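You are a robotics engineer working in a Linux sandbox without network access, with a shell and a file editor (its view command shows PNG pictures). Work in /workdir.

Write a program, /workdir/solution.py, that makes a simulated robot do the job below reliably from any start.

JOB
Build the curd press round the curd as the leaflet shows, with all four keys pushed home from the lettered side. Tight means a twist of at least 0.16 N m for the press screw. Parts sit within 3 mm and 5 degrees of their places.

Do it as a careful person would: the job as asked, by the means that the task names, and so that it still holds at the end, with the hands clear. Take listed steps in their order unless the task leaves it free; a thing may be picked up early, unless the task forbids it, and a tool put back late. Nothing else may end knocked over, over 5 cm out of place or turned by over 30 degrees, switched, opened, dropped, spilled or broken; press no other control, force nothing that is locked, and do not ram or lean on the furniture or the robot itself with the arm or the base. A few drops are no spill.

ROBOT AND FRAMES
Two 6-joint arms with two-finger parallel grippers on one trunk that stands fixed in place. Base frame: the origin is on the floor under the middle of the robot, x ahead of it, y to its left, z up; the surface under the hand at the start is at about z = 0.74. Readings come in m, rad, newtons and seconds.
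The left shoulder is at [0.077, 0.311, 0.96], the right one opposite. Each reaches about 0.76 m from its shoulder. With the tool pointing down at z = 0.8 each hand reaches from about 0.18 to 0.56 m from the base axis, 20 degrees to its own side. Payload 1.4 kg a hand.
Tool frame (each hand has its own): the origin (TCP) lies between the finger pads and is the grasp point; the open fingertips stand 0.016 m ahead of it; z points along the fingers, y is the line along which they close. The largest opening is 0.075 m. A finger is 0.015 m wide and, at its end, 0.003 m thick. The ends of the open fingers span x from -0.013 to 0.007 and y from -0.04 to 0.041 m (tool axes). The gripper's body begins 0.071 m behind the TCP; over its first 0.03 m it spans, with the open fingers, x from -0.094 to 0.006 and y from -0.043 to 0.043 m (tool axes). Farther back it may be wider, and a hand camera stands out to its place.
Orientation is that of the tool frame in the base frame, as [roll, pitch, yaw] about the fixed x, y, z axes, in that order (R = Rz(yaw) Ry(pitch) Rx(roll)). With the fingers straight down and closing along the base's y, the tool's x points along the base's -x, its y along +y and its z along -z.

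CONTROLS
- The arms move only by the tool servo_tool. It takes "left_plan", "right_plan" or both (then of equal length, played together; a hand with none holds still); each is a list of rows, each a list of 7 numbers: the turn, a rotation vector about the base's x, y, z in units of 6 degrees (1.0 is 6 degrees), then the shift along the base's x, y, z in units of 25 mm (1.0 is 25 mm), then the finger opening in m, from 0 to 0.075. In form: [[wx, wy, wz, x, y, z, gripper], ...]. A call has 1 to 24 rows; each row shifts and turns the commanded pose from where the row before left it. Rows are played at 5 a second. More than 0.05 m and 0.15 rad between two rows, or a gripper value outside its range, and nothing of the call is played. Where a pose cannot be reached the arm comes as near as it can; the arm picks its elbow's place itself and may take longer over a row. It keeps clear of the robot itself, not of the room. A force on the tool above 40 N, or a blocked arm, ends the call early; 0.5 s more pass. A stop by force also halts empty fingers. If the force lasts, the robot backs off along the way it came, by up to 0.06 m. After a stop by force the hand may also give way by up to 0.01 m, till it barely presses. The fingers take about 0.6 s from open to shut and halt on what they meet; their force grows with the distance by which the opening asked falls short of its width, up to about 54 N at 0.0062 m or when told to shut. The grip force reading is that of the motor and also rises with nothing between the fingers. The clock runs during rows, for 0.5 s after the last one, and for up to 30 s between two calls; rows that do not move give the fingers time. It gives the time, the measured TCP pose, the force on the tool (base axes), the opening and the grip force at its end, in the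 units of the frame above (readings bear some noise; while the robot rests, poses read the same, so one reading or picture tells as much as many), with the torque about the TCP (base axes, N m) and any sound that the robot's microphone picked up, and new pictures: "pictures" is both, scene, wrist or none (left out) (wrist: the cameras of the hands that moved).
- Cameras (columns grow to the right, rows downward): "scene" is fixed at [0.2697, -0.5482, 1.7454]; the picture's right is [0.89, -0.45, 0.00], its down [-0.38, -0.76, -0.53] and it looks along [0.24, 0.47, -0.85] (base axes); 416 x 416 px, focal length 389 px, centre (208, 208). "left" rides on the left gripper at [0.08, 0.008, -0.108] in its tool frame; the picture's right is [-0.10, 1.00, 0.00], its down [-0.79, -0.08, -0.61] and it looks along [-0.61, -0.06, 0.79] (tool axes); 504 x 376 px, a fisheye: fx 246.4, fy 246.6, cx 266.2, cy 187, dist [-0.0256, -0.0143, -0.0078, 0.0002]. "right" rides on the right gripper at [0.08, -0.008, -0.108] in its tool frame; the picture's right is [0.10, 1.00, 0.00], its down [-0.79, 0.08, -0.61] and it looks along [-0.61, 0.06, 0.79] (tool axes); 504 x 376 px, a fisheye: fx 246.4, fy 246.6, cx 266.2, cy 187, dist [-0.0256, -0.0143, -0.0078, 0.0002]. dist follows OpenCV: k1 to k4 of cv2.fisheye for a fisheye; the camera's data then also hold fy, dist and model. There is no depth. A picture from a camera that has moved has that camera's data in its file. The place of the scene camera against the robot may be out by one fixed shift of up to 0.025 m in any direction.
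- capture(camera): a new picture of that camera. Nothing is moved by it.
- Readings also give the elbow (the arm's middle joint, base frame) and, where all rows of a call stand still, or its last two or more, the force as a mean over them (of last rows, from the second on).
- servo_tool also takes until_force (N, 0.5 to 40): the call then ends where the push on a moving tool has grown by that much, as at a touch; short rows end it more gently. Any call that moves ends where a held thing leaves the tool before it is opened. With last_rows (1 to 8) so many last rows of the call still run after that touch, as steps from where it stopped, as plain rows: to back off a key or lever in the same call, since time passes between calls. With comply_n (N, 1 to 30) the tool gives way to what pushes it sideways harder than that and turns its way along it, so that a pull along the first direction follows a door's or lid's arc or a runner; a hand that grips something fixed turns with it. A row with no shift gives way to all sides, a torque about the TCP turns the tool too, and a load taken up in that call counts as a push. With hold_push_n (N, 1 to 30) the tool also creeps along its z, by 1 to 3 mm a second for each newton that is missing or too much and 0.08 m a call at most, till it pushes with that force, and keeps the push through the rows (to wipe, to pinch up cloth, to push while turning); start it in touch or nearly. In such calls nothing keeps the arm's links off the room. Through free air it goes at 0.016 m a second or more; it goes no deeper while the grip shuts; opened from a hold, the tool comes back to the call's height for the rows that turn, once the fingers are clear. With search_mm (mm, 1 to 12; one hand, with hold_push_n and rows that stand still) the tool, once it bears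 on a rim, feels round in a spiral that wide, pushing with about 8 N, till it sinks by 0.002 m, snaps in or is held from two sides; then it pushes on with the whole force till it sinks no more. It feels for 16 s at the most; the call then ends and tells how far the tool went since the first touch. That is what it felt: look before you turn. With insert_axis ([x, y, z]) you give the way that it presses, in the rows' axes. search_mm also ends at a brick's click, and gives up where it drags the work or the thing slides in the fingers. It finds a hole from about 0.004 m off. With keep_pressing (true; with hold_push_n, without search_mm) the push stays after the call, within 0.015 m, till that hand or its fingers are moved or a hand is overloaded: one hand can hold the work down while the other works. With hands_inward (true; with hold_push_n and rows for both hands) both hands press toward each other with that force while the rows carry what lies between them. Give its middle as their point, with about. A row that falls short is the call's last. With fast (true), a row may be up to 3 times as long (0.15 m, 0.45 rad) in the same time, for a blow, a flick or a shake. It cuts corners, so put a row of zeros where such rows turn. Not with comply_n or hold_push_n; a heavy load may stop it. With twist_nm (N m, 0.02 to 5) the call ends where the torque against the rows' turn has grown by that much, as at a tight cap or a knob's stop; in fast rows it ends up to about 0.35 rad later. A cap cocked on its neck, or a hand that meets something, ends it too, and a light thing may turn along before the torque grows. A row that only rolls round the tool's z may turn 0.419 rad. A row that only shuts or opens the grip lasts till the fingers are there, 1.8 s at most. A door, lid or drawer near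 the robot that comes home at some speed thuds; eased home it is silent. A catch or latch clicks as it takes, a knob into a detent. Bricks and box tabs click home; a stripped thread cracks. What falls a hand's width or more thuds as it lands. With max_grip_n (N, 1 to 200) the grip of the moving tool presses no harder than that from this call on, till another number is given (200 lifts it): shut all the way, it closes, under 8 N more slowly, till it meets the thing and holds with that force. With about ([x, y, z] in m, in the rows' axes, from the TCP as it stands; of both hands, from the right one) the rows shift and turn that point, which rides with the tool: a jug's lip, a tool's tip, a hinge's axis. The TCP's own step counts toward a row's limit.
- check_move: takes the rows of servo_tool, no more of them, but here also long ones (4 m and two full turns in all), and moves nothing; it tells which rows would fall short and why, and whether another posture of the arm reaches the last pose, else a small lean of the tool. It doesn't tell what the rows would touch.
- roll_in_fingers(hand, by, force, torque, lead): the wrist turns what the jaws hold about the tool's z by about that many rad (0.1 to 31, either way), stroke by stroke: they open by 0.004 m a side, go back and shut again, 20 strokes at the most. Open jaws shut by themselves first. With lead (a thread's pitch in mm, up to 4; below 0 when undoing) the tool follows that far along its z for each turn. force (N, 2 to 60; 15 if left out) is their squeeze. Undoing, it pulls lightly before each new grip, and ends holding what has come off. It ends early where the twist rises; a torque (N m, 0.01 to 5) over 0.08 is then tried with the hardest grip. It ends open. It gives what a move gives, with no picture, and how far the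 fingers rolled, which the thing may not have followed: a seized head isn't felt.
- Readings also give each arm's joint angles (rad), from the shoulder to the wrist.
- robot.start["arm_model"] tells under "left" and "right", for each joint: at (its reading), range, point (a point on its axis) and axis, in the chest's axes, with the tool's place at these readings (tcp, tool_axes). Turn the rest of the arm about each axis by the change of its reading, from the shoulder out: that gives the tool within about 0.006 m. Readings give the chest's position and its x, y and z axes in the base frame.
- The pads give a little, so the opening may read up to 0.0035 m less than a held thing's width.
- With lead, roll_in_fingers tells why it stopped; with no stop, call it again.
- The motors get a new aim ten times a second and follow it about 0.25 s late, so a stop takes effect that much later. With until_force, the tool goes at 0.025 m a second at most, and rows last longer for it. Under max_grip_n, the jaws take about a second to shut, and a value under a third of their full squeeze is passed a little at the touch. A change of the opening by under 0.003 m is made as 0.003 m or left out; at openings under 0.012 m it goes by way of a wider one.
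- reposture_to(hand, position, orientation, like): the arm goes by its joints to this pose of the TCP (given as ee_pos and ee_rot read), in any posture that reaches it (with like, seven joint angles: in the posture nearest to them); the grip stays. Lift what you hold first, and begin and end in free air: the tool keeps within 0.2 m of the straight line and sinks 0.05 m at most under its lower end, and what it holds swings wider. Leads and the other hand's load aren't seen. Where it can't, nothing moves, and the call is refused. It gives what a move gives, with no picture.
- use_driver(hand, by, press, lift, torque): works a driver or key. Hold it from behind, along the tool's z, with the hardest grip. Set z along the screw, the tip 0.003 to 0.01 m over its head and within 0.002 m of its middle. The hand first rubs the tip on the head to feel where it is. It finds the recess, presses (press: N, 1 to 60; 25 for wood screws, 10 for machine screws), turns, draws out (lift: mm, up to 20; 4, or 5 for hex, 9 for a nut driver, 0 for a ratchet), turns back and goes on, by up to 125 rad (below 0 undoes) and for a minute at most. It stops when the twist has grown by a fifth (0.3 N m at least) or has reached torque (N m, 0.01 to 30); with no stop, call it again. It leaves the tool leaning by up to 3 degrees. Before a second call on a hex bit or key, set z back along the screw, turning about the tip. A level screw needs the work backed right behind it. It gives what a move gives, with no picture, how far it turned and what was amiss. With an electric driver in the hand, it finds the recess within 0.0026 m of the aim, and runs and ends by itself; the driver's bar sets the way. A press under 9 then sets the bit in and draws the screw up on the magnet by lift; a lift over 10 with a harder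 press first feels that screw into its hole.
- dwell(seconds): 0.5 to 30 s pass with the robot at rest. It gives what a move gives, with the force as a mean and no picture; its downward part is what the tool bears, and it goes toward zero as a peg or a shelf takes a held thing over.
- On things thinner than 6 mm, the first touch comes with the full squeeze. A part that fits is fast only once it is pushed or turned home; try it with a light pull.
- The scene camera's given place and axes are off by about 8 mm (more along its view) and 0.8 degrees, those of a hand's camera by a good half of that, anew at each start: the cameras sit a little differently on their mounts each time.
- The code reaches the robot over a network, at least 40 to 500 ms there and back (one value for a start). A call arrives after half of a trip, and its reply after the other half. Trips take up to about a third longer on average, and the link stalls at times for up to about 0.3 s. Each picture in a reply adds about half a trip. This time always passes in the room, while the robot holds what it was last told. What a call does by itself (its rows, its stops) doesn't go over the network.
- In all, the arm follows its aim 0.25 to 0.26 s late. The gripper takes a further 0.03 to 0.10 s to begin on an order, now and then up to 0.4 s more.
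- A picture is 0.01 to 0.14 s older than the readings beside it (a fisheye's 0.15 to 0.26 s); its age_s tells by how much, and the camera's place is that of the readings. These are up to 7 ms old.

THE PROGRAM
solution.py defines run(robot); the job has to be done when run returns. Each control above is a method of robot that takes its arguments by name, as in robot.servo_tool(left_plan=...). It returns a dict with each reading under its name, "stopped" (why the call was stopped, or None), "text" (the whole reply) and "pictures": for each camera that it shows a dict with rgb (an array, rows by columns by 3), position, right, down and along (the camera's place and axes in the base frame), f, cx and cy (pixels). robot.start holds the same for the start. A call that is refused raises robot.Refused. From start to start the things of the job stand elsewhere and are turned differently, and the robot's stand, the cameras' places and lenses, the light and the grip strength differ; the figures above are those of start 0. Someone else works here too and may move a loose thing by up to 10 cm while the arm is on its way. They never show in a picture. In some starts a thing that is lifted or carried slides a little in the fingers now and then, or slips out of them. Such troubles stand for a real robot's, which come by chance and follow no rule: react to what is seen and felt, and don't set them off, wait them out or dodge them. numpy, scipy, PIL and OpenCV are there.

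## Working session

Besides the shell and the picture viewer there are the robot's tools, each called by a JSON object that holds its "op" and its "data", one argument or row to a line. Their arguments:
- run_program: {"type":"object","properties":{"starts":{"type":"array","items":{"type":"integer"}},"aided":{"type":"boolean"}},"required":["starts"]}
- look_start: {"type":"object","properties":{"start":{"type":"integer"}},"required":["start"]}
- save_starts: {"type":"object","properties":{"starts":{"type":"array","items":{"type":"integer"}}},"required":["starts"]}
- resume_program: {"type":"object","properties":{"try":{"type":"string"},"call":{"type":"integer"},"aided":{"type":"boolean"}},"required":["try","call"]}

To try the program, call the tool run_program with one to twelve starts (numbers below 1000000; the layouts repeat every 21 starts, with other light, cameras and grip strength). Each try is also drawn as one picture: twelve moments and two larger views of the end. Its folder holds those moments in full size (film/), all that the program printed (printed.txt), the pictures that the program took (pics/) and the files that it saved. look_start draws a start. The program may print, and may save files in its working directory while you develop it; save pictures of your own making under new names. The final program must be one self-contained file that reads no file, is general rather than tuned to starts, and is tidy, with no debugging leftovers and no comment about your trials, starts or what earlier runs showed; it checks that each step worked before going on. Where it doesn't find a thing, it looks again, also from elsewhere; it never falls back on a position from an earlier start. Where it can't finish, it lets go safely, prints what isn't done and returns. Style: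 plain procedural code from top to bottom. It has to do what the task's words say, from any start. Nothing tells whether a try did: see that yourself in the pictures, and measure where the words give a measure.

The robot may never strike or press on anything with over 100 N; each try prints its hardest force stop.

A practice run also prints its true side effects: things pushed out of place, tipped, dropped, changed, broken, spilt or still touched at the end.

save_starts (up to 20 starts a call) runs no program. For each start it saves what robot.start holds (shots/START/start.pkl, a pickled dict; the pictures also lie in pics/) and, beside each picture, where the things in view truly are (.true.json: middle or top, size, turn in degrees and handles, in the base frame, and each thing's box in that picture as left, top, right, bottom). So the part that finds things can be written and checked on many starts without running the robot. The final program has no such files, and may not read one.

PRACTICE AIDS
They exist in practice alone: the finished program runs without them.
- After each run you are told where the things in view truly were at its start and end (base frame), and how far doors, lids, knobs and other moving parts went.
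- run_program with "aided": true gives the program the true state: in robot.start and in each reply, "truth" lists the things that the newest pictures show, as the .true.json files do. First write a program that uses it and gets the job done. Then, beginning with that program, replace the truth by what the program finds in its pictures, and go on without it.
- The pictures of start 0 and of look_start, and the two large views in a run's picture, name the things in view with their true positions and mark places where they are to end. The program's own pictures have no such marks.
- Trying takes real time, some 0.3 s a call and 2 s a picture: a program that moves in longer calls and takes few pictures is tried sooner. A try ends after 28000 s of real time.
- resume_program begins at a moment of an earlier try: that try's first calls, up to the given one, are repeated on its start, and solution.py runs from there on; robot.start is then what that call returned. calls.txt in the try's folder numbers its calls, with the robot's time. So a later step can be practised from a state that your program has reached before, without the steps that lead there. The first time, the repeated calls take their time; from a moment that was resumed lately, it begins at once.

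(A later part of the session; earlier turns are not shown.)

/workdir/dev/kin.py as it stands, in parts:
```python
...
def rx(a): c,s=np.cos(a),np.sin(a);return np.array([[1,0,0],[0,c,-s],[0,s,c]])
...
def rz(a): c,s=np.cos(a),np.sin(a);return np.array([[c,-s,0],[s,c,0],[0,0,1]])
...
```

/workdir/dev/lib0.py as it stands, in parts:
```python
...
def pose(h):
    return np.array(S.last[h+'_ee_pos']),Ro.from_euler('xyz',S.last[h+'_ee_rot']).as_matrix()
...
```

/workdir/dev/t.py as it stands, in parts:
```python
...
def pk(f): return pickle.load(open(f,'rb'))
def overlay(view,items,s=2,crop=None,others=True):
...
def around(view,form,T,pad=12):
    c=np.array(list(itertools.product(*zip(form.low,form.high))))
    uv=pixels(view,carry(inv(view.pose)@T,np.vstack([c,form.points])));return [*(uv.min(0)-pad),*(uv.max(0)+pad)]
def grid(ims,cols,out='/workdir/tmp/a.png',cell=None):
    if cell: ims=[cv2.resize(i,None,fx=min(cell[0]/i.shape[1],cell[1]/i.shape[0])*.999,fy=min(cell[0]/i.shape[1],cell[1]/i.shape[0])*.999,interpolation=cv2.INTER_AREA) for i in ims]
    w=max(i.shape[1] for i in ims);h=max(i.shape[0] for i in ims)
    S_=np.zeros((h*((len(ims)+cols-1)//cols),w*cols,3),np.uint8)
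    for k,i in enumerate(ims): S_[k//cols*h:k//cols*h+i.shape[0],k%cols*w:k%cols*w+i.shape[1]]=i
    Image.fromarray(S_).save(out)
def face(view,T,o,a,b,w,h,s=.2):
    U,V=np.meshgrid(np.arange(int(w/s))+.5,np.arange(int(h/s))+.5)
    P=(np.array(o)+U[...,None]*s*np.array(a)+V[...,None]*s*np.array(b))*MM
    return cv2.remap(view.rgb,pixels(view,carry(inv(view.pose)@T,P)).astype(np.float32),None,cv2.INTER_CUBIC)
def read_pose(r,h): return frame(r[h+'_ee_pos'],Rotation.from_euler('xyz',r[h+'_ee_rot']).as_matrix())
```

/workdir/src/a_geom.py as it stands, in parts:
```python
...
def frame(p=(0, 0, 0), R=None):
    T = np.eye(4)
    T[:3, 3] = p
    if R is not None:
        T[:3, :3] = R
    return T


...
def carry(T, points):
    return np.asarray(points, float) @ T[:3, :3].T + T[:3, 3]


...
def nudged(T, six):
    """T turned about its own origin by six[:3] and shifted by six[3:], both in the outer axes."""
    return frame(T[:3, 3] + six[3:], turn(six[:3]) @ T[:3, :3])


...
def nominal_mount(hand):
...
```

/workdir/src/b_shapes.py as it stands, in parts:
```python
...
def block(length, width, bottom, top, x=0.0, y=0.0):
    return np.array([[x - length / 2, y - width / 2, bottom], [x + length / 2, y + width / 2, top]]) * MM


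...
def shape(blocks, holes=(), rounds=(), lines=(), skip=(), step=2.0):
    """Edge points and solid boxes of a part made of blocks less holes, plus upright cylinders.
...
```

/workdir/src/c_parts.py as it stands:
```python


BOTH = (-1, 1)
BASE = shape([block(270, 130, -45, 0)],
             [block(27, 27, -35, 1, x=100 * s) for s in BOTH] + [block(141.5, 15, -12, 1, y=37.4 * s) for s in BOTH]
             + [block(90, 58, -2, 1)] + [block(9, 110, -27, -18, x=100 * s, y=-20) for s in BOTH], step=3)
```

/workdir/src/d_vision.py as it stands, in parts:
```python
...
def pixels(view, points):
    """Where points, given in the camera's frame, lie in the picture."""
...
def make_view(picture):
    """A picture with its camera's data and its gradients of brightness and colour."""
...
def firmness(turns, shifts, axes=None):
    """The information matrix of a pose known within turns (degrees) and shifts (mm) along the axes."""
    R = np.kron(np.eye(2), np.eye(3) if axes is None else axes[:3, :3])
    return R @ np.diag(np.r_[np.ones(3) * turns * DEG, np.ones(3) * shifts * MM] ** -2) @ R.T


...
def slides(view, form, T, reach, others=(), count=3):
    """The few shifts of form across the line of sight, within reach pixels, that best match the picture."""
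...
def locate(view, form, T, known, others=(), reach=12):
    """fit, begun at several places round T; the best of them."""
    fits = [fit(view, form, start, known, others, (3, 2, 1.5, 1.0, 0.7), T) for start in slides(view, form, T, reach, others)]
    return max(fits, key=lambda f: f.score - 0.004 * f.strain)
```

View /workdir/tmp/a.png

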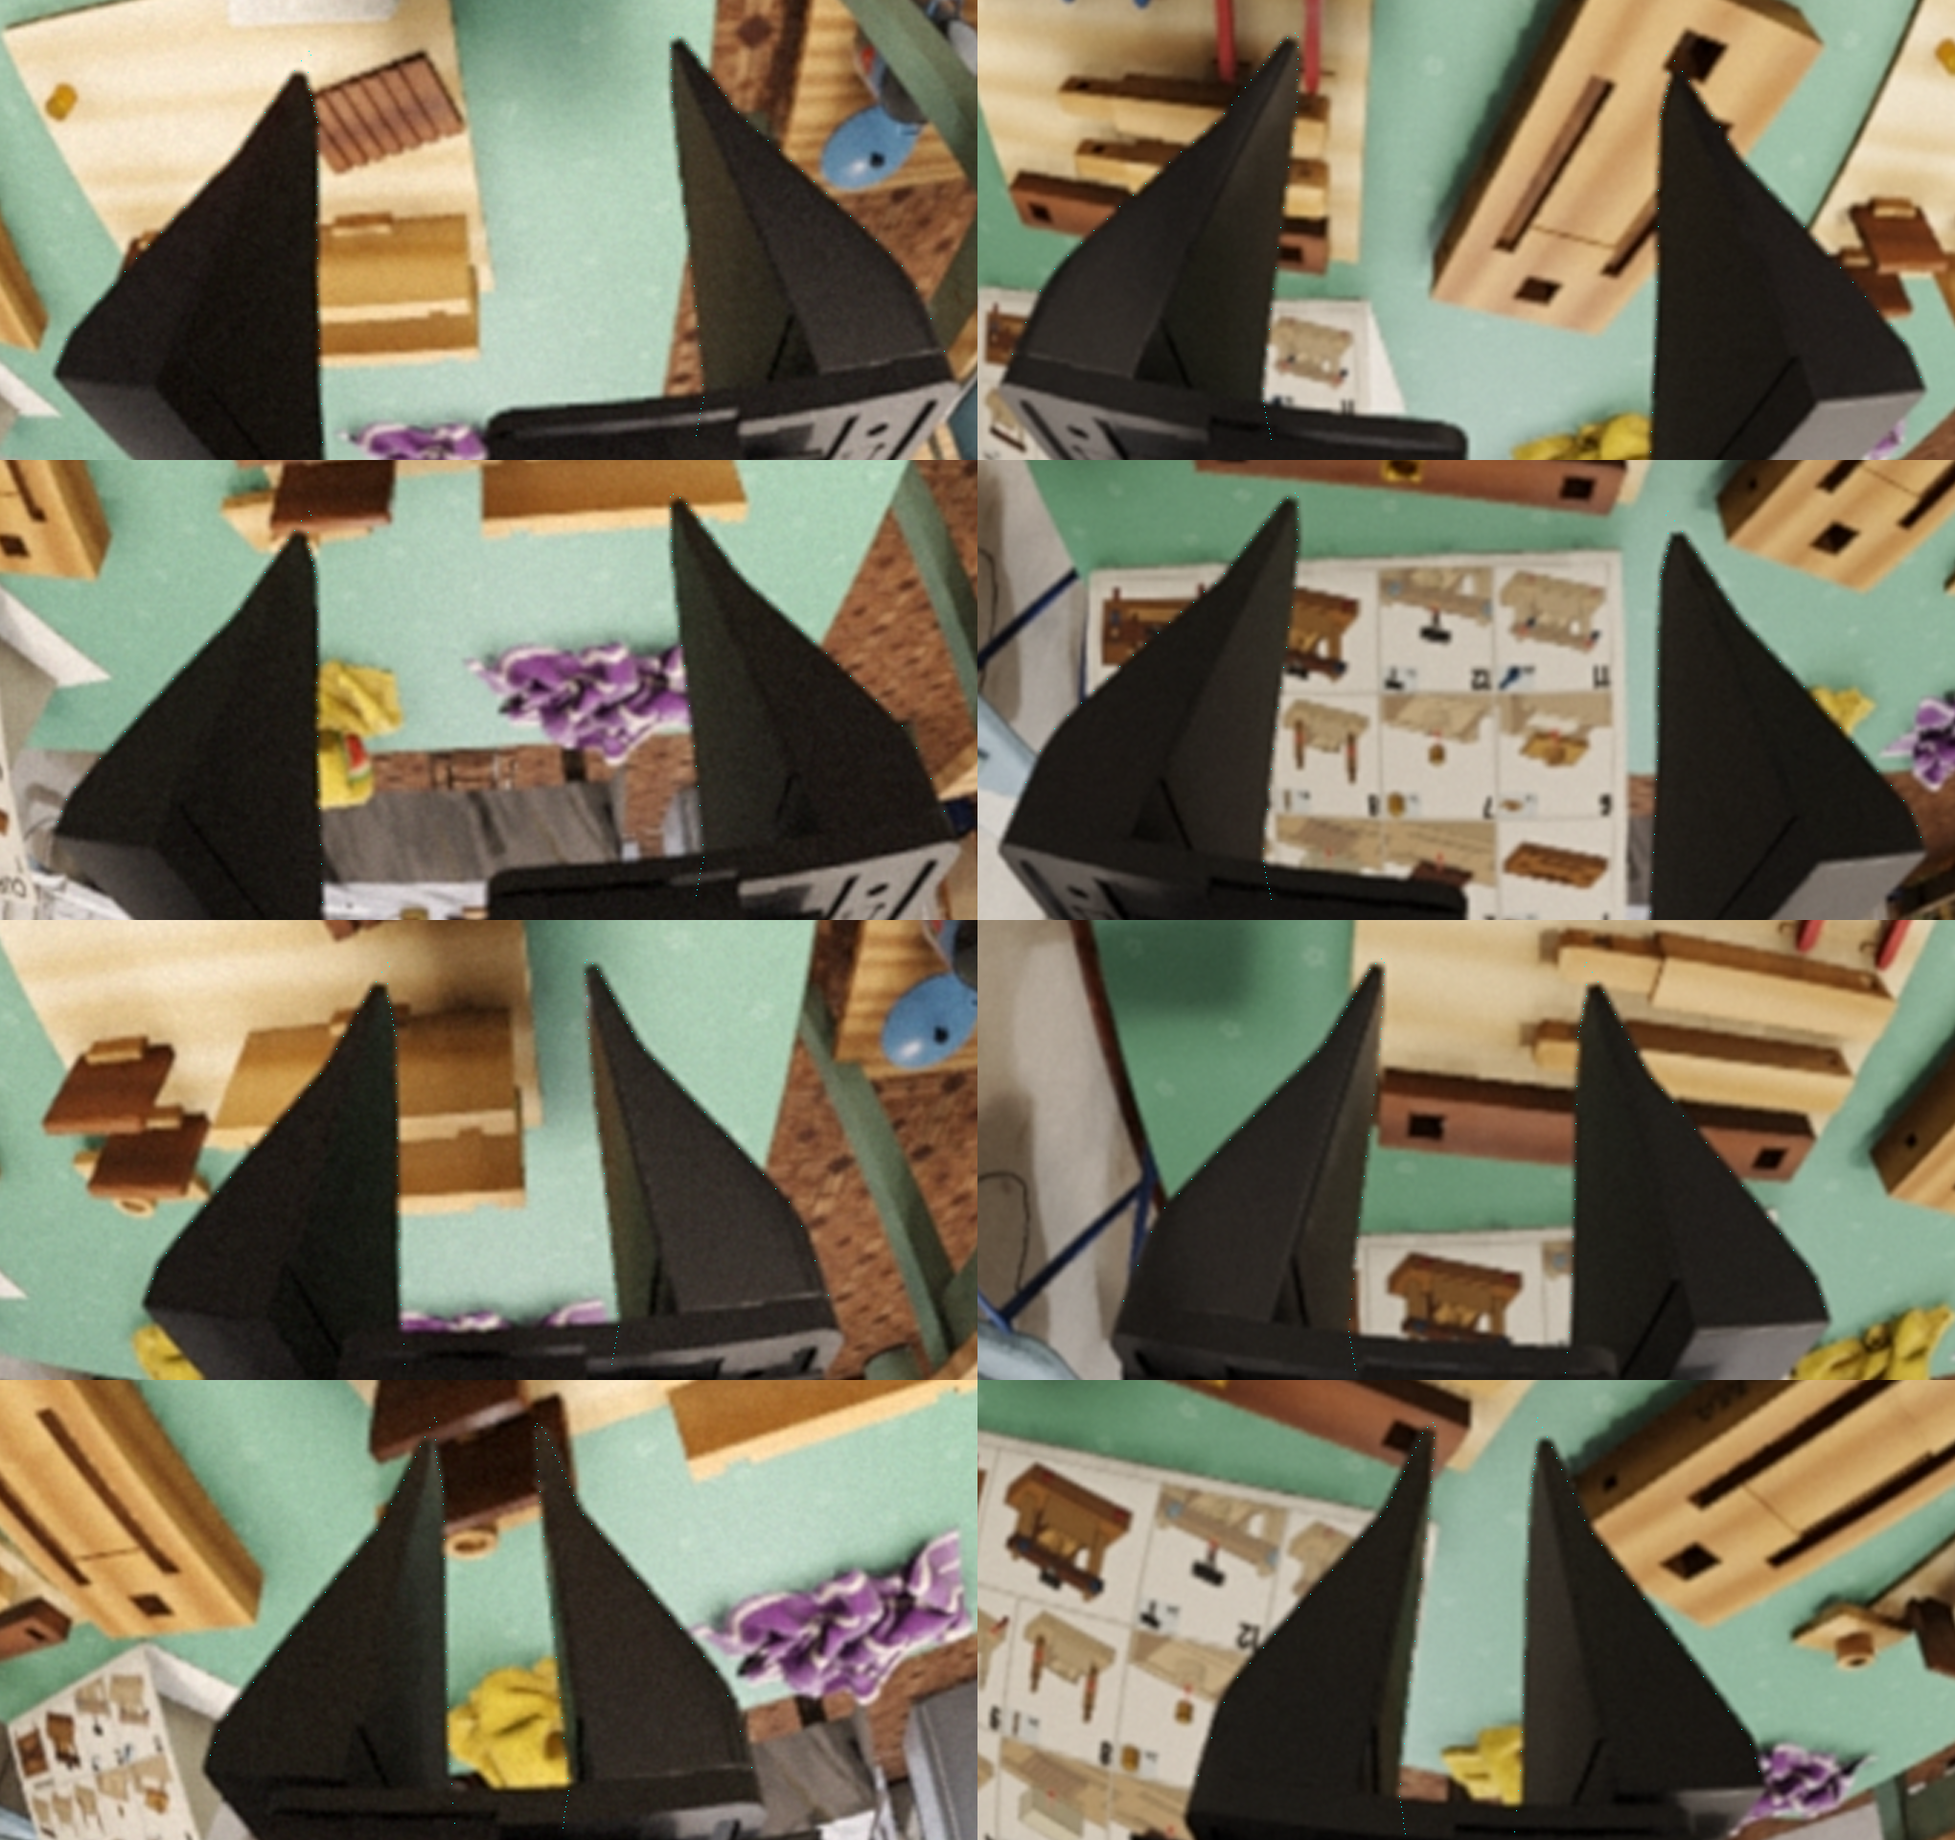

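```bash
cd /workdir; cat > src/e_hand.py <<'EOF'


# ---------------------------------------------------------------- the gripper in its own camera

FINGER_OUTLINES = np.array([
    [[-48, 1.0, -41], [-40.9, 1.7, -26.2], [-6.3, 0.1, 14.2], [7.5, 0.2, 16.3], [7.8, 2.0, 15.5], [8.0, 6.3, -12.7], [8.7, 23.2, -54.2], [8.3, 23.7, -62]],
    [[-46.7, 1.9, -32.4], [-28, 1.0, -10.3], [-9.7, 0.0, 11.8], [7.5, 0.2, 16.3], [7.8, 2.0, 15.5], [8.1, 6.7, -12.9], [8.1, 22.3, -50.1], [5.1, 24.4, -64.8]]])


def finger_outlines(hand, opening):
    """The two fingers' outlines, as their camera sees them, in mm in the tool's frame."""
    return [(chain + [0, opening / MM / 2, 0]) * [1, s * SIDE[hand], 1] for chain, s in zip(FINGER_OUTLINES, BOTH)]


def find_mount(view, hand, opening, mount=None):
    """The camera's true place on the gripper, from the outline of the fingers."""
    lines = [pair for chain in finger_outlines(hand, opening) for pair in zip(chain, chain[1:])]
    fingers = shape([block(1, 1, -200, -199)], lines=lines)
    own = SimpleNamespace(**{**vars(view), "pose": np.eye(4)})
    return inv(locate(own, fingers, inv(nominal_mount(hand)), firmness(0.4, 5), reach=24).pose)


def mask_gripper(view, hand, opening, mount):
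    def trace(chain):
        points = np.concatenate([np.linspace(a, b, 5) for a, b in zip(chain, chain[1:])])
        return np.round(pixels(view, carry(inv(mount), points * MM))).astype(np.int32)

    covered = np.zeros_like(view.clear)
    for chain in finger_outlines(hand, opening):
        cv2.fillPoly(covered, [trace(np.vstack([chain, chain[-1] - 15 * Z, chain[0] - 15 * Z]))], 1)
    rack = trace(np.array([[6, -200, -62], [6, -50, -62], [6, 0, -62], [6, 50, -62], [6, 200, -62]]))
    cv2.fillPoly(covered, [np.vstack([rack, [[600, 500], [-100, 500]]]).astype(np.int32)], 1)
    view.clear[cv2.dilate(covered, cv2.getStructuringElement(cv2.MORPH_ELLIPSE, (7, 7))) > 0] = 0
EOF
cat > dev/calib0.py <<'EOF'
exec(open('/workdir/dev/t.py').read())
out=[];ims=[]
for s in (1,3,5,6,10,13):
    R=[None]+[pk(f'runs/006_start{s}/r{k:03d}.pkl') for k in range(1,22)]
    B=[t for t in R[3]['truth'] if t['name']=='press base'][0]
    TB=frame([*B['centre'][:2],.785],rz(B['yaw']*DEG))
    for h in HANDS:
        ms=[find_mount(make_view(R[k]['pictures'][h]),h,.075) for k in (1,2,3)]
        print(s,h,[np.round(carry(inv(m),[0,0,0])*1000,1) for m in ms])
        m=ms[0]
        for k in [1,2,3,4,5,6]+list(range(8,14) if h=='left' else range(15,21)):
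            r=R[k];v=make_view(r['pictures'][h]);mask_gripper(v,h,r[h+'_gripper_width'],m)
            v.pose=read_pose(r,h)@m
            t=time.time()
            fs=[fit(v,BASE,st,firmness(4,30),blurs=(6,5,4,3,2,1.5,1,.7,.7),prior=TB) for st in slides(v,BASE,TB,36,count=5)]
            f=max(fs,key=lambda f:f.score)
            cam=TB@inv(f.pose)@v.pose
            tool=cam@inv(m)
            e=gap(read_pose(r,h),tool)/np.r_[[DEG]*3,[MM]*3]
            if s in(1,):print(k,round(f.score,2),int(f.length),np.round(e,1),round(time.time()-t,2))
            out.append(dict(s=s,h=h,k=k,q=np.delete(r[h+'_joint angles'],2),read=read_pose(r,h),m=m,TB=TB,seen=inv(v.pose)@f.pose,score=f.score,length=f.length,info=f.info,vp=v.pose,F=r[h+'_contact_force']))
            if s==1 and k>7 or s==5 and k==3: ims.append(overlay(v,[(BASE,f.pose)],2,around(v,BASE,f.pose)))
pickle.dump(out,open('dev/calib0.pkl','wb'))
grid(ims[:12],4,cell=(500,400))
print(np.round(sorted(o['score'] for o in out),2)[::6])
EOF
python3 dev/calib0.py
```

```text
1 left [array([ -2.3,  -3.2, 132.4]), array([ -2.2,  -3.2, 132.4]), array([ -2.2,  -3.2, 132.4])]
1 0.73 1011 [ 0.8 -0.5  0.2  4.6  1.3  8.5] 1.43
2 0.72 1309 [ 1.3 -1.4  1.5 -5.5 -2.8 10.2] 1.56
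3 0.75 1307 [ 0.1 -0.6  0.5  2.5 -0.3  5.7] 1.49
4 0.79 1064 [  1.7  -1.6   1.9 -11.5   1.   12.4] 1.52
5 0.73 1485 [ 1.5 -1.4  1.5 -3.7 -2.   8.3] 1.51
6 0.8 677 [ 1.5  0.1  0.8 -3.5  1.  20.7] 1.95
8 0.73 1919 [ 0.3 -1.1  0.8 -2.9 -1.6  3.1] 1.64
9 0.73 2177 [-0.1 -1.1  0.6 -1.6 -0.5  3.9] 1.69
10 0.78 2165 [ 0.1 -0.9  0.8 -1.2  0.6  2.4] 1.52
11 0.81 2273 [ 0.1 -0.9  0.6 -0.6 -1.8  1. ] 1.54
12 0.76 1945 [ 0.9 -1.   0.9 -1.9 -2.2  3.4] 1.53
13 0.83 1547 [-0.  -1.3  0.5 -1.2 -3.4  1.6] 1.4
1 right [array([  2.2,  -1.4, 135.5]), array([  2.2,  -1.2, 135.1]), array([  2.2,  -1.4, 135.4])]
1 0.72 910 [ -4.2  -2.2  -3.5 -12.3   9.3  20.9] 1.74
2 0.73 972 [-1.  -0.5 -3.6 -2.6  6.1  2.3] 2.06
3 0.71 979 [-3.  -1.6 -3.5 -7.1  4.9  6.3] 1.67
4 0.72 531 [-2.  -1.2 -3.4 -2.5 11.4  6.3] 1.6
5 0.72 1084 [-2.2 -0.5 -3.2 -3.6 -0.8 12.1] 1.6
6 0.14 438 [   5.     4.7  -10.5 -141.9   15.3   88.9] 0.28
15 0.79 1641 [ 0.1  0.1 -3.4  1.4 -3.3 -1.8] 1.5
16 0.73 1485 [-1.5  0.6 -3.2 -3.  -0.1 -1.8] 1.39
17 0.76 1391 [-0.1  0.6 -3.3 -0.  -2.8 -2.2] 1.38
18 0.77 1463 [ 0.7  0.4 -3.2  1.2 -3.3  0.1] 1.87
19 0.73 1721 [ 0.4 -0.5 -2.8  0.7  0.1  0.4] 1.41
20 0.76 1381 [-0.4  0.9 -3.1 -1.9 -1.2 -2.2] 1.45
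3 left [array([ -7.5,   1.7, 139.1]), array([ -7.6,   1.6, 139.3]), array([ -7.6,   1.6, 139.1])]
3 right [array([  1.2,   1.1, 138.8]), array([  1.2,   1.2, 138.5]), array([  1.2,   1.1, 138.7])]
5 left [array([ -3.4,  -0.8, 145.3]), array([ -3.5,  -0.8, 145.2]), array([ -3.5,  -0.8, 145.1])]
5 right [array([  0.4,  -6.7, 136.9]), array([  0.5,  -6.7, 136.9]), array([  0.4,  -6.7, 136.8])]
6 left [array([  0.4,  -2.5, 131.4]), array([  0.3,  -2.6, 131.5]), array([  0.5,  -2.5, 131.4])]
6 right [array([  4.1,   0.1, 131.3]), array([  4.2,   0.1, 131.3]), array([  4.1,   0.2, 131.2])]
10 left [array([ -3.9,  -0.9, 131.6]), array([ -3.9,  -1. , 131.8]), array([ -3.9,  -1.1, 131.6])]
10 right [array([  0. ,  -0.6, 128.7]), array([  0.1,  -0.6, 128.7]), array([  0.1,  -0.6, 128.6])]
13 left [array([ -2.3,   0.1, 130. ]), array([ -2.4,   0.2, 129.9]), array([ -2.4,   0.2, 129.9])]
13 right [array([  1.7,  -3.1, 133.1]), array([  1.7,  -3.2, 133.1]), array([  1.6,  -3.2, 133.1])]
[0.14 0.7  0.72 0.72 0.73 0.73 0.74 0.74 0.75 0.75 0.76 0.76 0.76 0.77 0.78 0.78 0.78 0.78 0.79 0.8  0.8  0.81 0.82 0.83]
```

View /workdir/tmp/a.png

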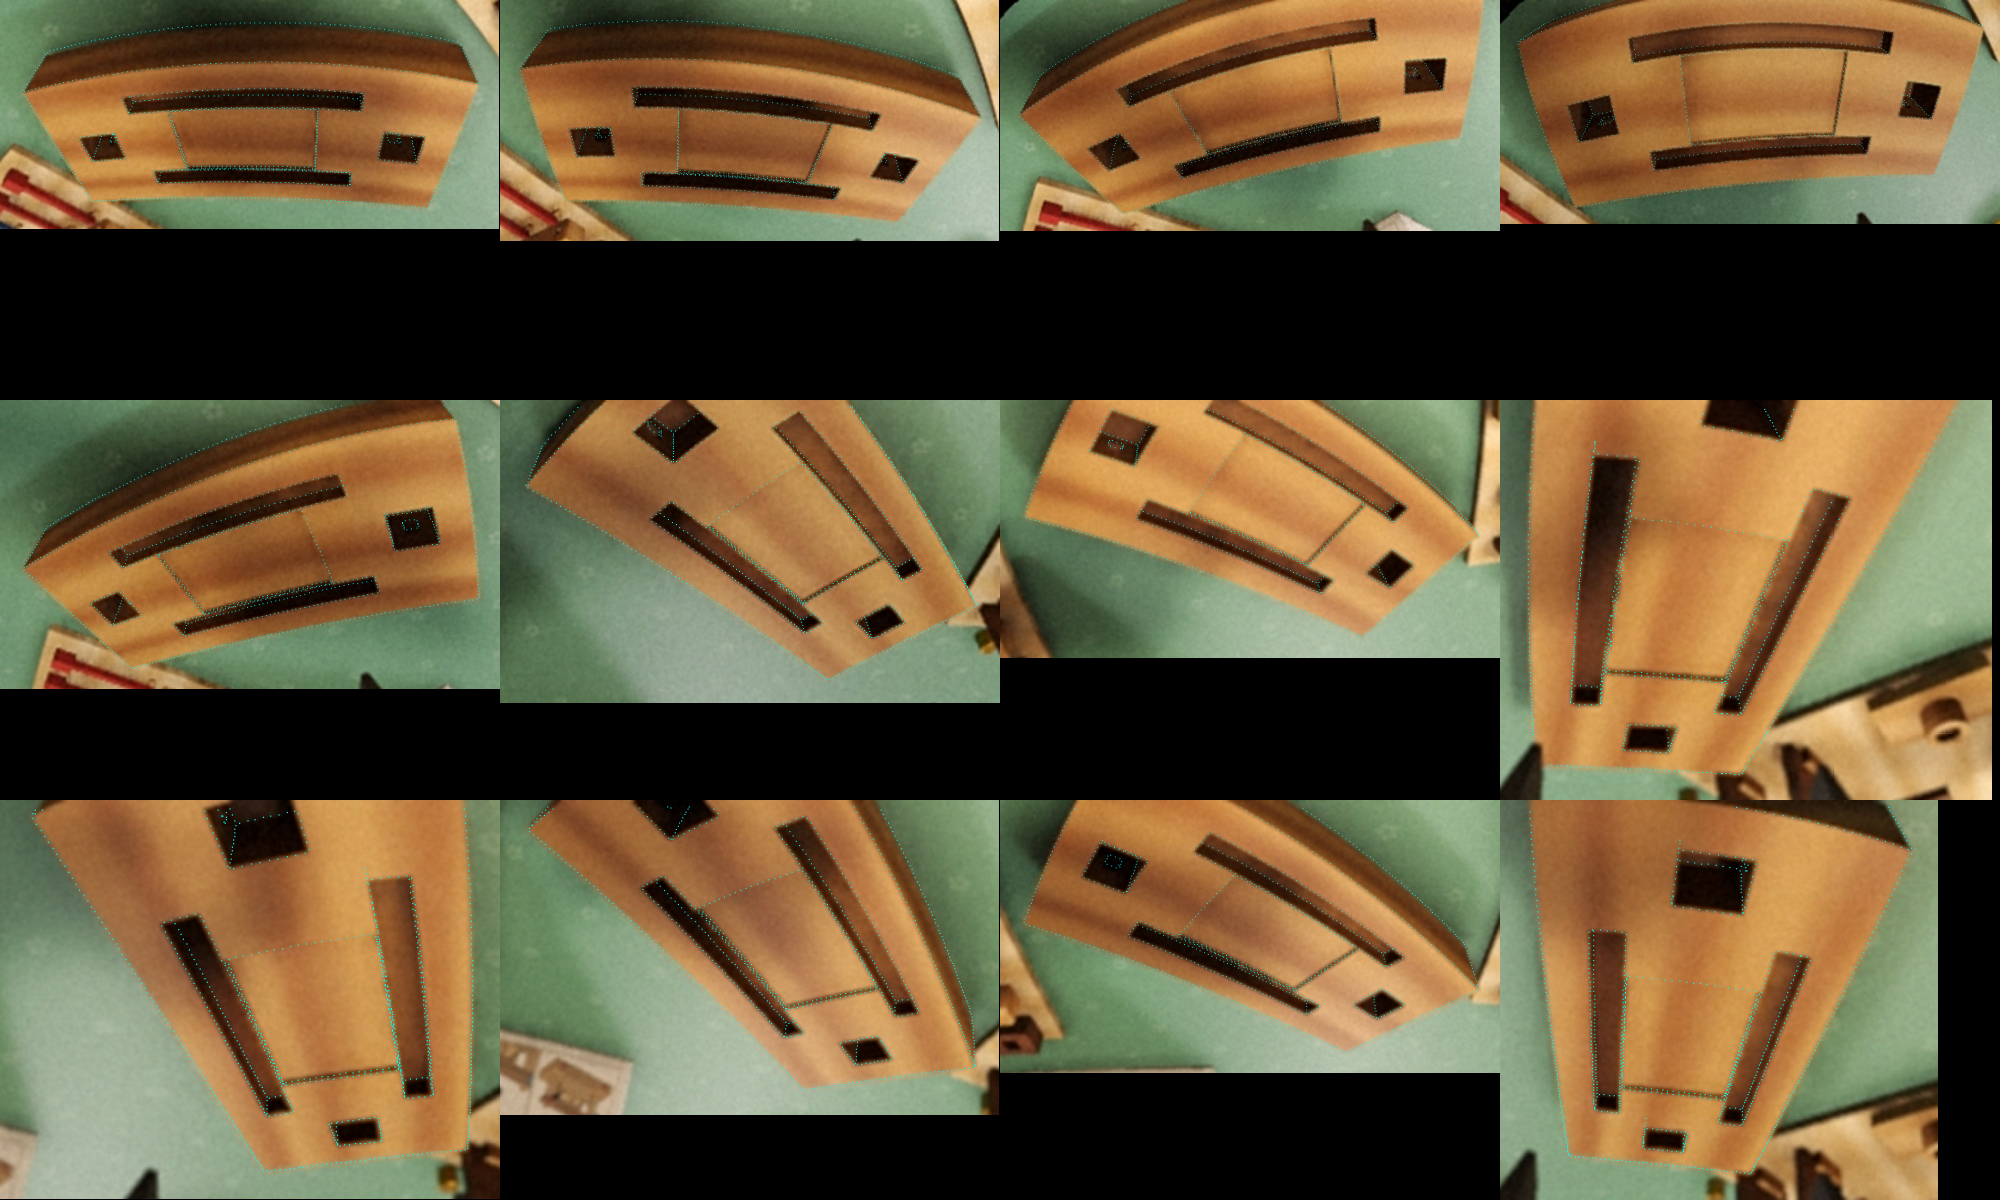

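View /workdir/tmp/a.png

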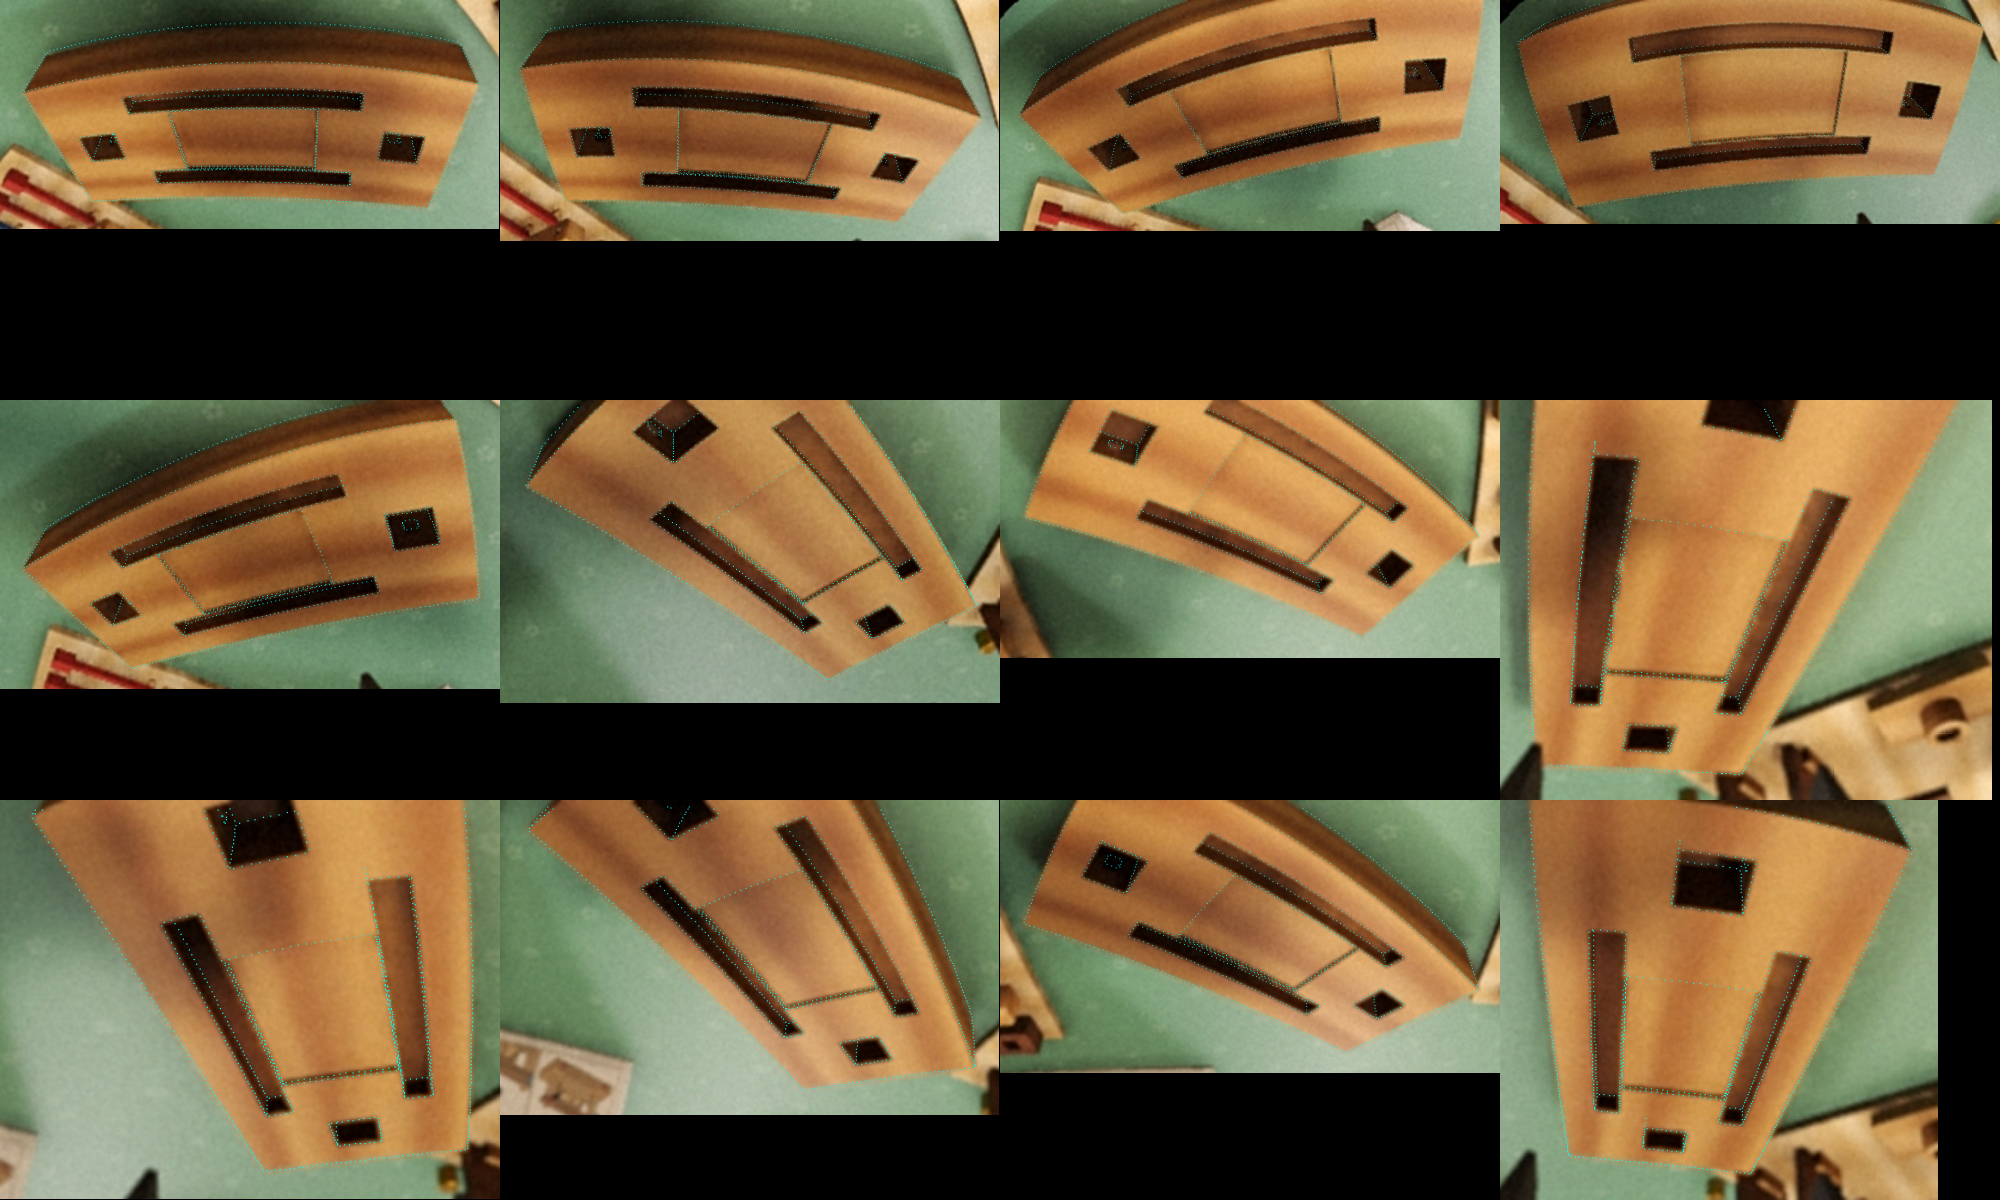

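```bash
cd /workdir; python3 - <<'EOF'
s=open('src/c_parts.py').read()
s=s[:s.index('BASE')]+'''BASE = shape([block(270, 130, -40, 0)],
             [block(26.2, 26.2, -32, 1, x=100 * s) for s in BOTH] + [block(140.6, 14.5, -12, 1, y=37.4 * s) for s in BOTH]
             + [block(90, 62, -4, 1)] + [block(9, 110, -23, -13, x=100 * s, y=-20) for s in BOTH], step=4)
'''
open('src/c_parts.py','w').write(s)
EOF
cat > dev/close0.py <<'EOF'
exec(open('/workdir/dev/t.py').read())
M=pk('dev/mounts.pkl')
def load004():
    V=[]
    fs=sorted(glob.glob('runs/004_start0/snap*.pkl'))[:24];mt={}
    for f in fs:
        d=pk(f);h='left' if 'left' in f else 'right'
        v=make_view(d['r']['pictures'][h])
        if h not in mt: mt[h]=find_mount(v,h,.075)
        mask_gripper(v,h,.075,mt[h]);v.read=read_pose(d['last'],h);v.pose=v.read@mt[h];v.h=h;v.m=mt[h];v.q=np.delete(d['last'][h+'_joint angles'],2);V.append(v)
    return V
TB=frame([.459,-.004,.785],rz(-20*DEG))
if __name__=='__main__':
    V=load004();ims=[];obs=[]
    for i in (10,11,12,13,22,23):
        v=V[i]
        f=max([fit(v,BASE,st,firmness(4,30),blurs=(6,5,4,3,2,1.5,1,.7,.7),prior=TB) for st in slides(v,BASE,TB,36,count=5)],key=lambda f:f.score)
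        print(i,f.score,gap(TB,f.pose)/np.r_[[DEG]*3,[MM]*3]);obs.append([v,f.pose,()])
        if i<12: ims.append((255*(face(v,f.pose,[-140,-65,5],X,-Z,280,55,.2)/255)**.6).astype(np.uint8))
        if i>20: ims.append((255*(face(v,f.pose,[140,65,5],-X,-Z,280,55,.2)/255)**.6).astype(np.uint8))
    ims.append(face(obs[2][0],obs[2][1],[-140,70,0],X,-Y,280,140,.2))
    Image.fromarray(np.vstack(ims)).save('tmp/a.png')
    def make(H,mx,kw,kh,kz,md):
        return shape([block(270,130,-H,0)],[block(26.2,26.2,-md,1,x=100*s) for s in BOTH]+[block(140.6,14.5,-12,1,y=37.4*s) for s in BOTH]+[block(90,62,-4,1)]+[block(kw,110,-kz-kh/2,-kz+kh/2,x=mx*s,y=-20) for s in BOTH],step=2)
    par=dict(H=40,mx=100,kw=9,kh=9,kz=18,md=32);measure(make,par,{k:2 for k in par},obs)
EOF
python3 dev/close0.py
```

```text
10 0.7904151139963533 [ 1.095  1.289  2.192 -3.99   2.652 -0.838]
11 0.827396815376175 [ 1.04   1.548  2.403 -2.243  3.816 -2.374]
12 0.8701472134957257 [ 1.834  1.804  1.439 -3.36   0.752 -1.768]
13 0.8818913122363855 [ 1.638  2.193  1.363 -6.134  2.132 -0.797]
22 0.7797976967167316 [ -3.136  -2.488  -0.125   2.613 -13.329   8.513]
23 0.7068638911625008 [ -3.056  -2.561   0.039   0.373 -11.836  12.021]
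{'H': (40.55, 0.12), 'mx': (99.94, 0.2), 'kw': (9.29, 0.37), 'kh': (8.91, 0.39), 'kz': (17.83, 0.2), 'md': (32.21, 1.09)}
```

View /workdir/tmp/a.png

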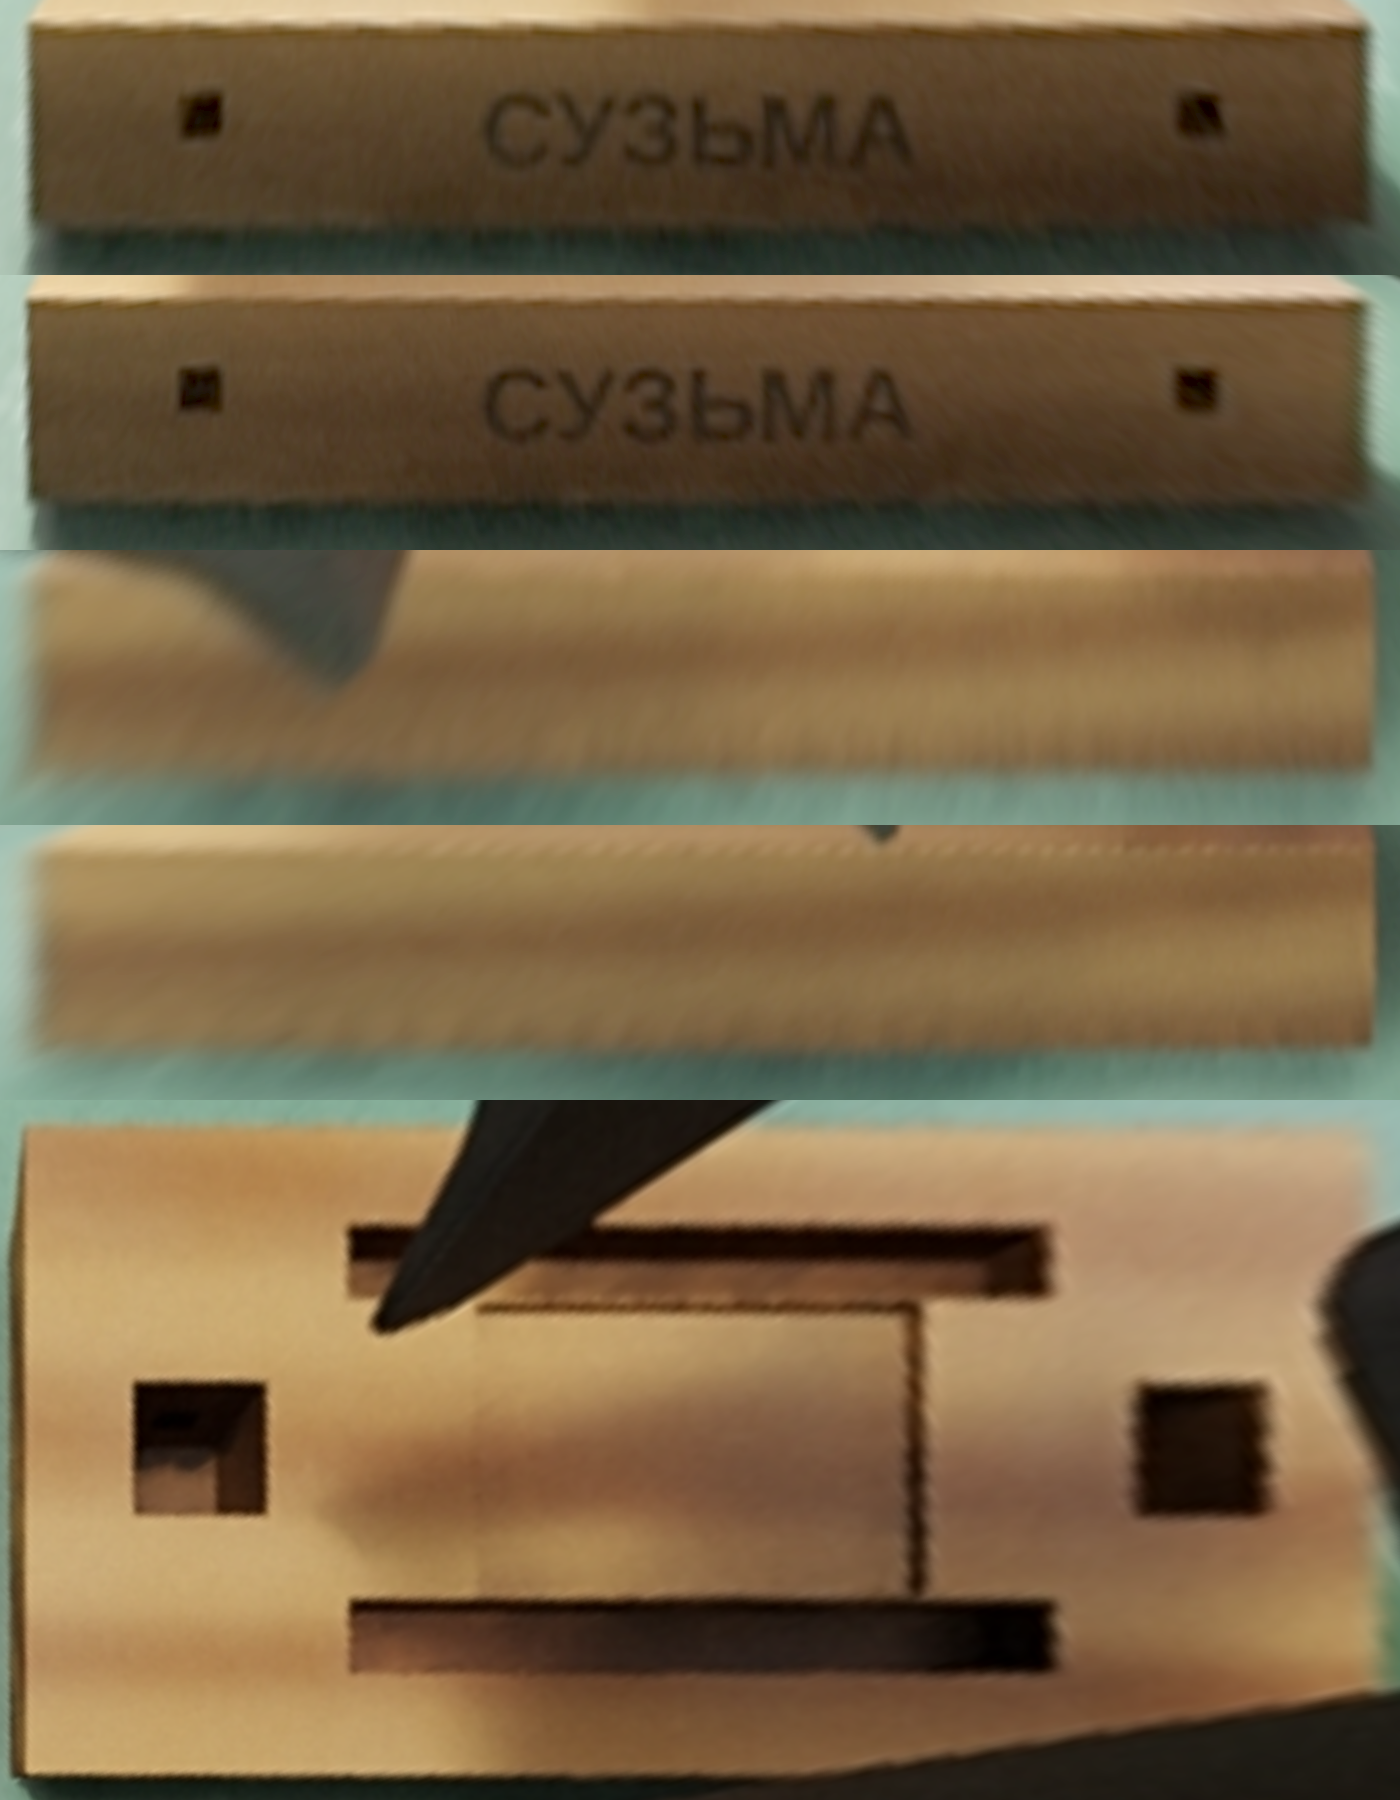

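```bash
cd /workdir; cat > dev/m_parts.py <<'EOF'
__name__='x';exec(open('/workdir/dev/close0.py').read())
V=load004()
def plate(L=88,W=57,H=11,p=12,gw=3,gd=3): return shape([block(L,W,0,H)],[block(gw,70,H-gd,20,x=p*(i-2.5)) for i in range(6)])
def curd(L=84,W=54,H=40): return shape([block(L,W,0,H)])
def gb(L=140,W=14,H=74,gx=50,gw=11,gd=5): return shape([block(L,W,0,H)],[block(gw,10,-1,90,x=gx*s,y=W/2+5-gd) for s in BOTH])
def eb(L=70,W=10,H=62): return shape([block(L,W,0,H)])
def fol(L=88,W=59,h=10,H=31,r=14,ri=9.5): return shape([block(L,W,0,h)],rounds=[(0,0,r,h,H),(0,0,ri,H,H)])
def pad(r=9,H=19): return shape([],rounds=[(0,0,r,0,H)])
def upr(W=26,H=178,sh=128,tw=20,tw2=20,k1=14,k2=155,kw=9,kh=9): return shape([block(W,W,0,sh),block(tw,tw2,sh,H)],[block(kw,40,k-kh/2,k+kh/2) for k in(k1,k2)])
def key(L=110,hw=16,hl=20,w=8,h=8): return shape([block(hl,hw,-hw/2,hw/2,x=-hl/2),block(L-hl,w,-h/2,h/2,x=(L-hl)/2)])
def skey(L=64,**k): return key(L=L,**k)
def beam(L=250,W=40,H=22,hx=100,hw=21,hw2=21,n=20,r=8): return shape([block(L,W,0,H)],[block(hw,hw2,-1,30,x=hx*s) for s in BOTH],rounds=[(0,0,r,H,H)],lines=[((a*n/2,b*n/2,H),(-b*n/2,a*n/2,H)) for a in BOTH for b in BOTH])
def lying(c,yaw,half): 
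    R=rz(yaw*DEG)@rx(np.pi/2);return frame(np.array(c)-R[:,2]*half,R)
def up(c,yaw):
    R=rz(yaw*DEG)@rx(np.pi/2)@rz(np.pi/2);return frame(np.array(c)-R[:,2]*.089,R)
def ky(c,L): return frame(np.array(c)-rz(-7*DEG)[:,0]*(L/2-.02),rz(-7*DEG))
things={'plate':(plate,[frame([.423,.424,.75],rz(-87*DEG))],[15,16,18,19,20]),
'curd':(curd,[frame([.325,.465,.75],rz(42*DEG))],[14,18,20]),
'gb':(gb,[frame([.491,.408,.75],rz(-87*DEG)),frame([.546,.411,.75],rz(-87*DEG))],[16,17,19,20]),
'eb':(eb,[frame([.5,.253,.75],rz(-87*DEG)),frame([.554,.256,.75],rz(-87*DEG))],[16,17,19,21]),
'fol':(fol,[frame([.406,.301,.75],rz(-87*DEG))],[14,15,16,18,20,21]),
'pad':(pad,[frame([.352,.25,.75])],[14,15,18,21]),
'upr':(upr,[up([.433,-.254,.763],-7),up([.484,-.261,.763],-7)],[3,4,5,6,7,9]),
'key':(key,[ky([.368,-.167,.758],.11),ky([.362,-.217,.758],.11)],[0,1,8,9]),
'skey':(skey,[ky([.333,-.263,.758],.064),ky([.327,-.313,.758],.064)],[0,1,2,8]),
'beam':(beam,[frame([.552,-.352,.75],rz(68*DEG))],[3,4,5,6,7])}
import inspect
ims=[];OBS={}
for n in sys.argv[1:]:
    make,Ts,idx=things[n];F=make();obs=[]
    for i in idx:
        v=V[i];T0=Ts[0]
        corr=nudged(v.pose,np.zeros(6))
        best=None
        for st in slides(v,F,T0,30,count=8):
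            f=fit(v,F,st,firmness(3,12),blurs=(4,3,2,1.5,1,.7,.7),prior=T0)
            sc=f.score-.004*f.strain;ps=[f.pose]
            if len(Ts)>1:
                oth=[(F,f.pose)]
                f2=fit(v,F,f.pose@inv(Ts[0])@Ts[1],firmness(2,3),oth);sc+=f2.score;ps.append(f2.pose)
            if best is None or sc>best[0]: best=(sc,ps)
        ps=best[1]
        for j,p in enumerate(ps): obs.append([v,p,[(F,q) for k,q in enumerate(ps) if k!=j]])
    par={k:p.default for k,p in inspect.signature(key if n=='skey' else make).parameters.items()}
    if n=='skey':par['L']=64
    fixed={'plate':'L','curd':'L','gb':'L','eb':'L','fol':'L','pad':'r','upr':'H','key':'L','skey':'L','beam':'L'}[n]
    print(n,end=' ');par=measure(make,par,{k:3 for k in par if k!=fixed},obs,blurs=(3,2.5,2,1.5,1,1,.7,.7));F=make(**par);OBS[n]=[(V.index(o[0]) if False else [k for k,u in enumerate(V) if u is o[0]][0],o[1]) for o in obs]
    for k in range(0,len(obs),len(Ts))[:4]:
        o=obs[k:k+len(Ts)];b=np.array([around(o[0][0],F,x[1],6) for x in o])
        ims.append(overlay(o[0][0],[(F,x[1]) for x in o],4,[*b[:,:2].min(0),*b[:,2:].max(0)]))
    while len(ims)%4: ims.append(np.zeros((50,50,3),np.uint8))
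    pickle.dump(OBS[n],open(f'tmp/obs_{n}.pkl','wb'))
grid(ims,4,cell=(500,380))
EOF
python3 dev/m_parts.py plate gb eb fol pad
```

```text
plate Traceback (most recent call last):
  File "/workdir/dev/m_parts.py", line 48, in <module>
    print(n,end=' ');par=measure(make,par,{k:3 for k in par if k!=fixed},obs,blurs=(3,2.5,2,1.5,1,1,.7,.7));F=make(**par);OBS[n]=[(V.index(o[0]) if False else [k for k,u in enumerate(V) if u is o[0]][0],o[1]) for o in obs]
                         ~~~~~~~^^^^^^^^^^^^^^^^^^^^^^^^^^^^^^^^^^^^^^^^^^^^^^^^^^^^^^^^^^^^^^^^^^^^^^^^^^^
  File "<string>", line 38, in measure
ValueError: operands could not be broadcast together with shapes (1006,3) (1000,3) 
```

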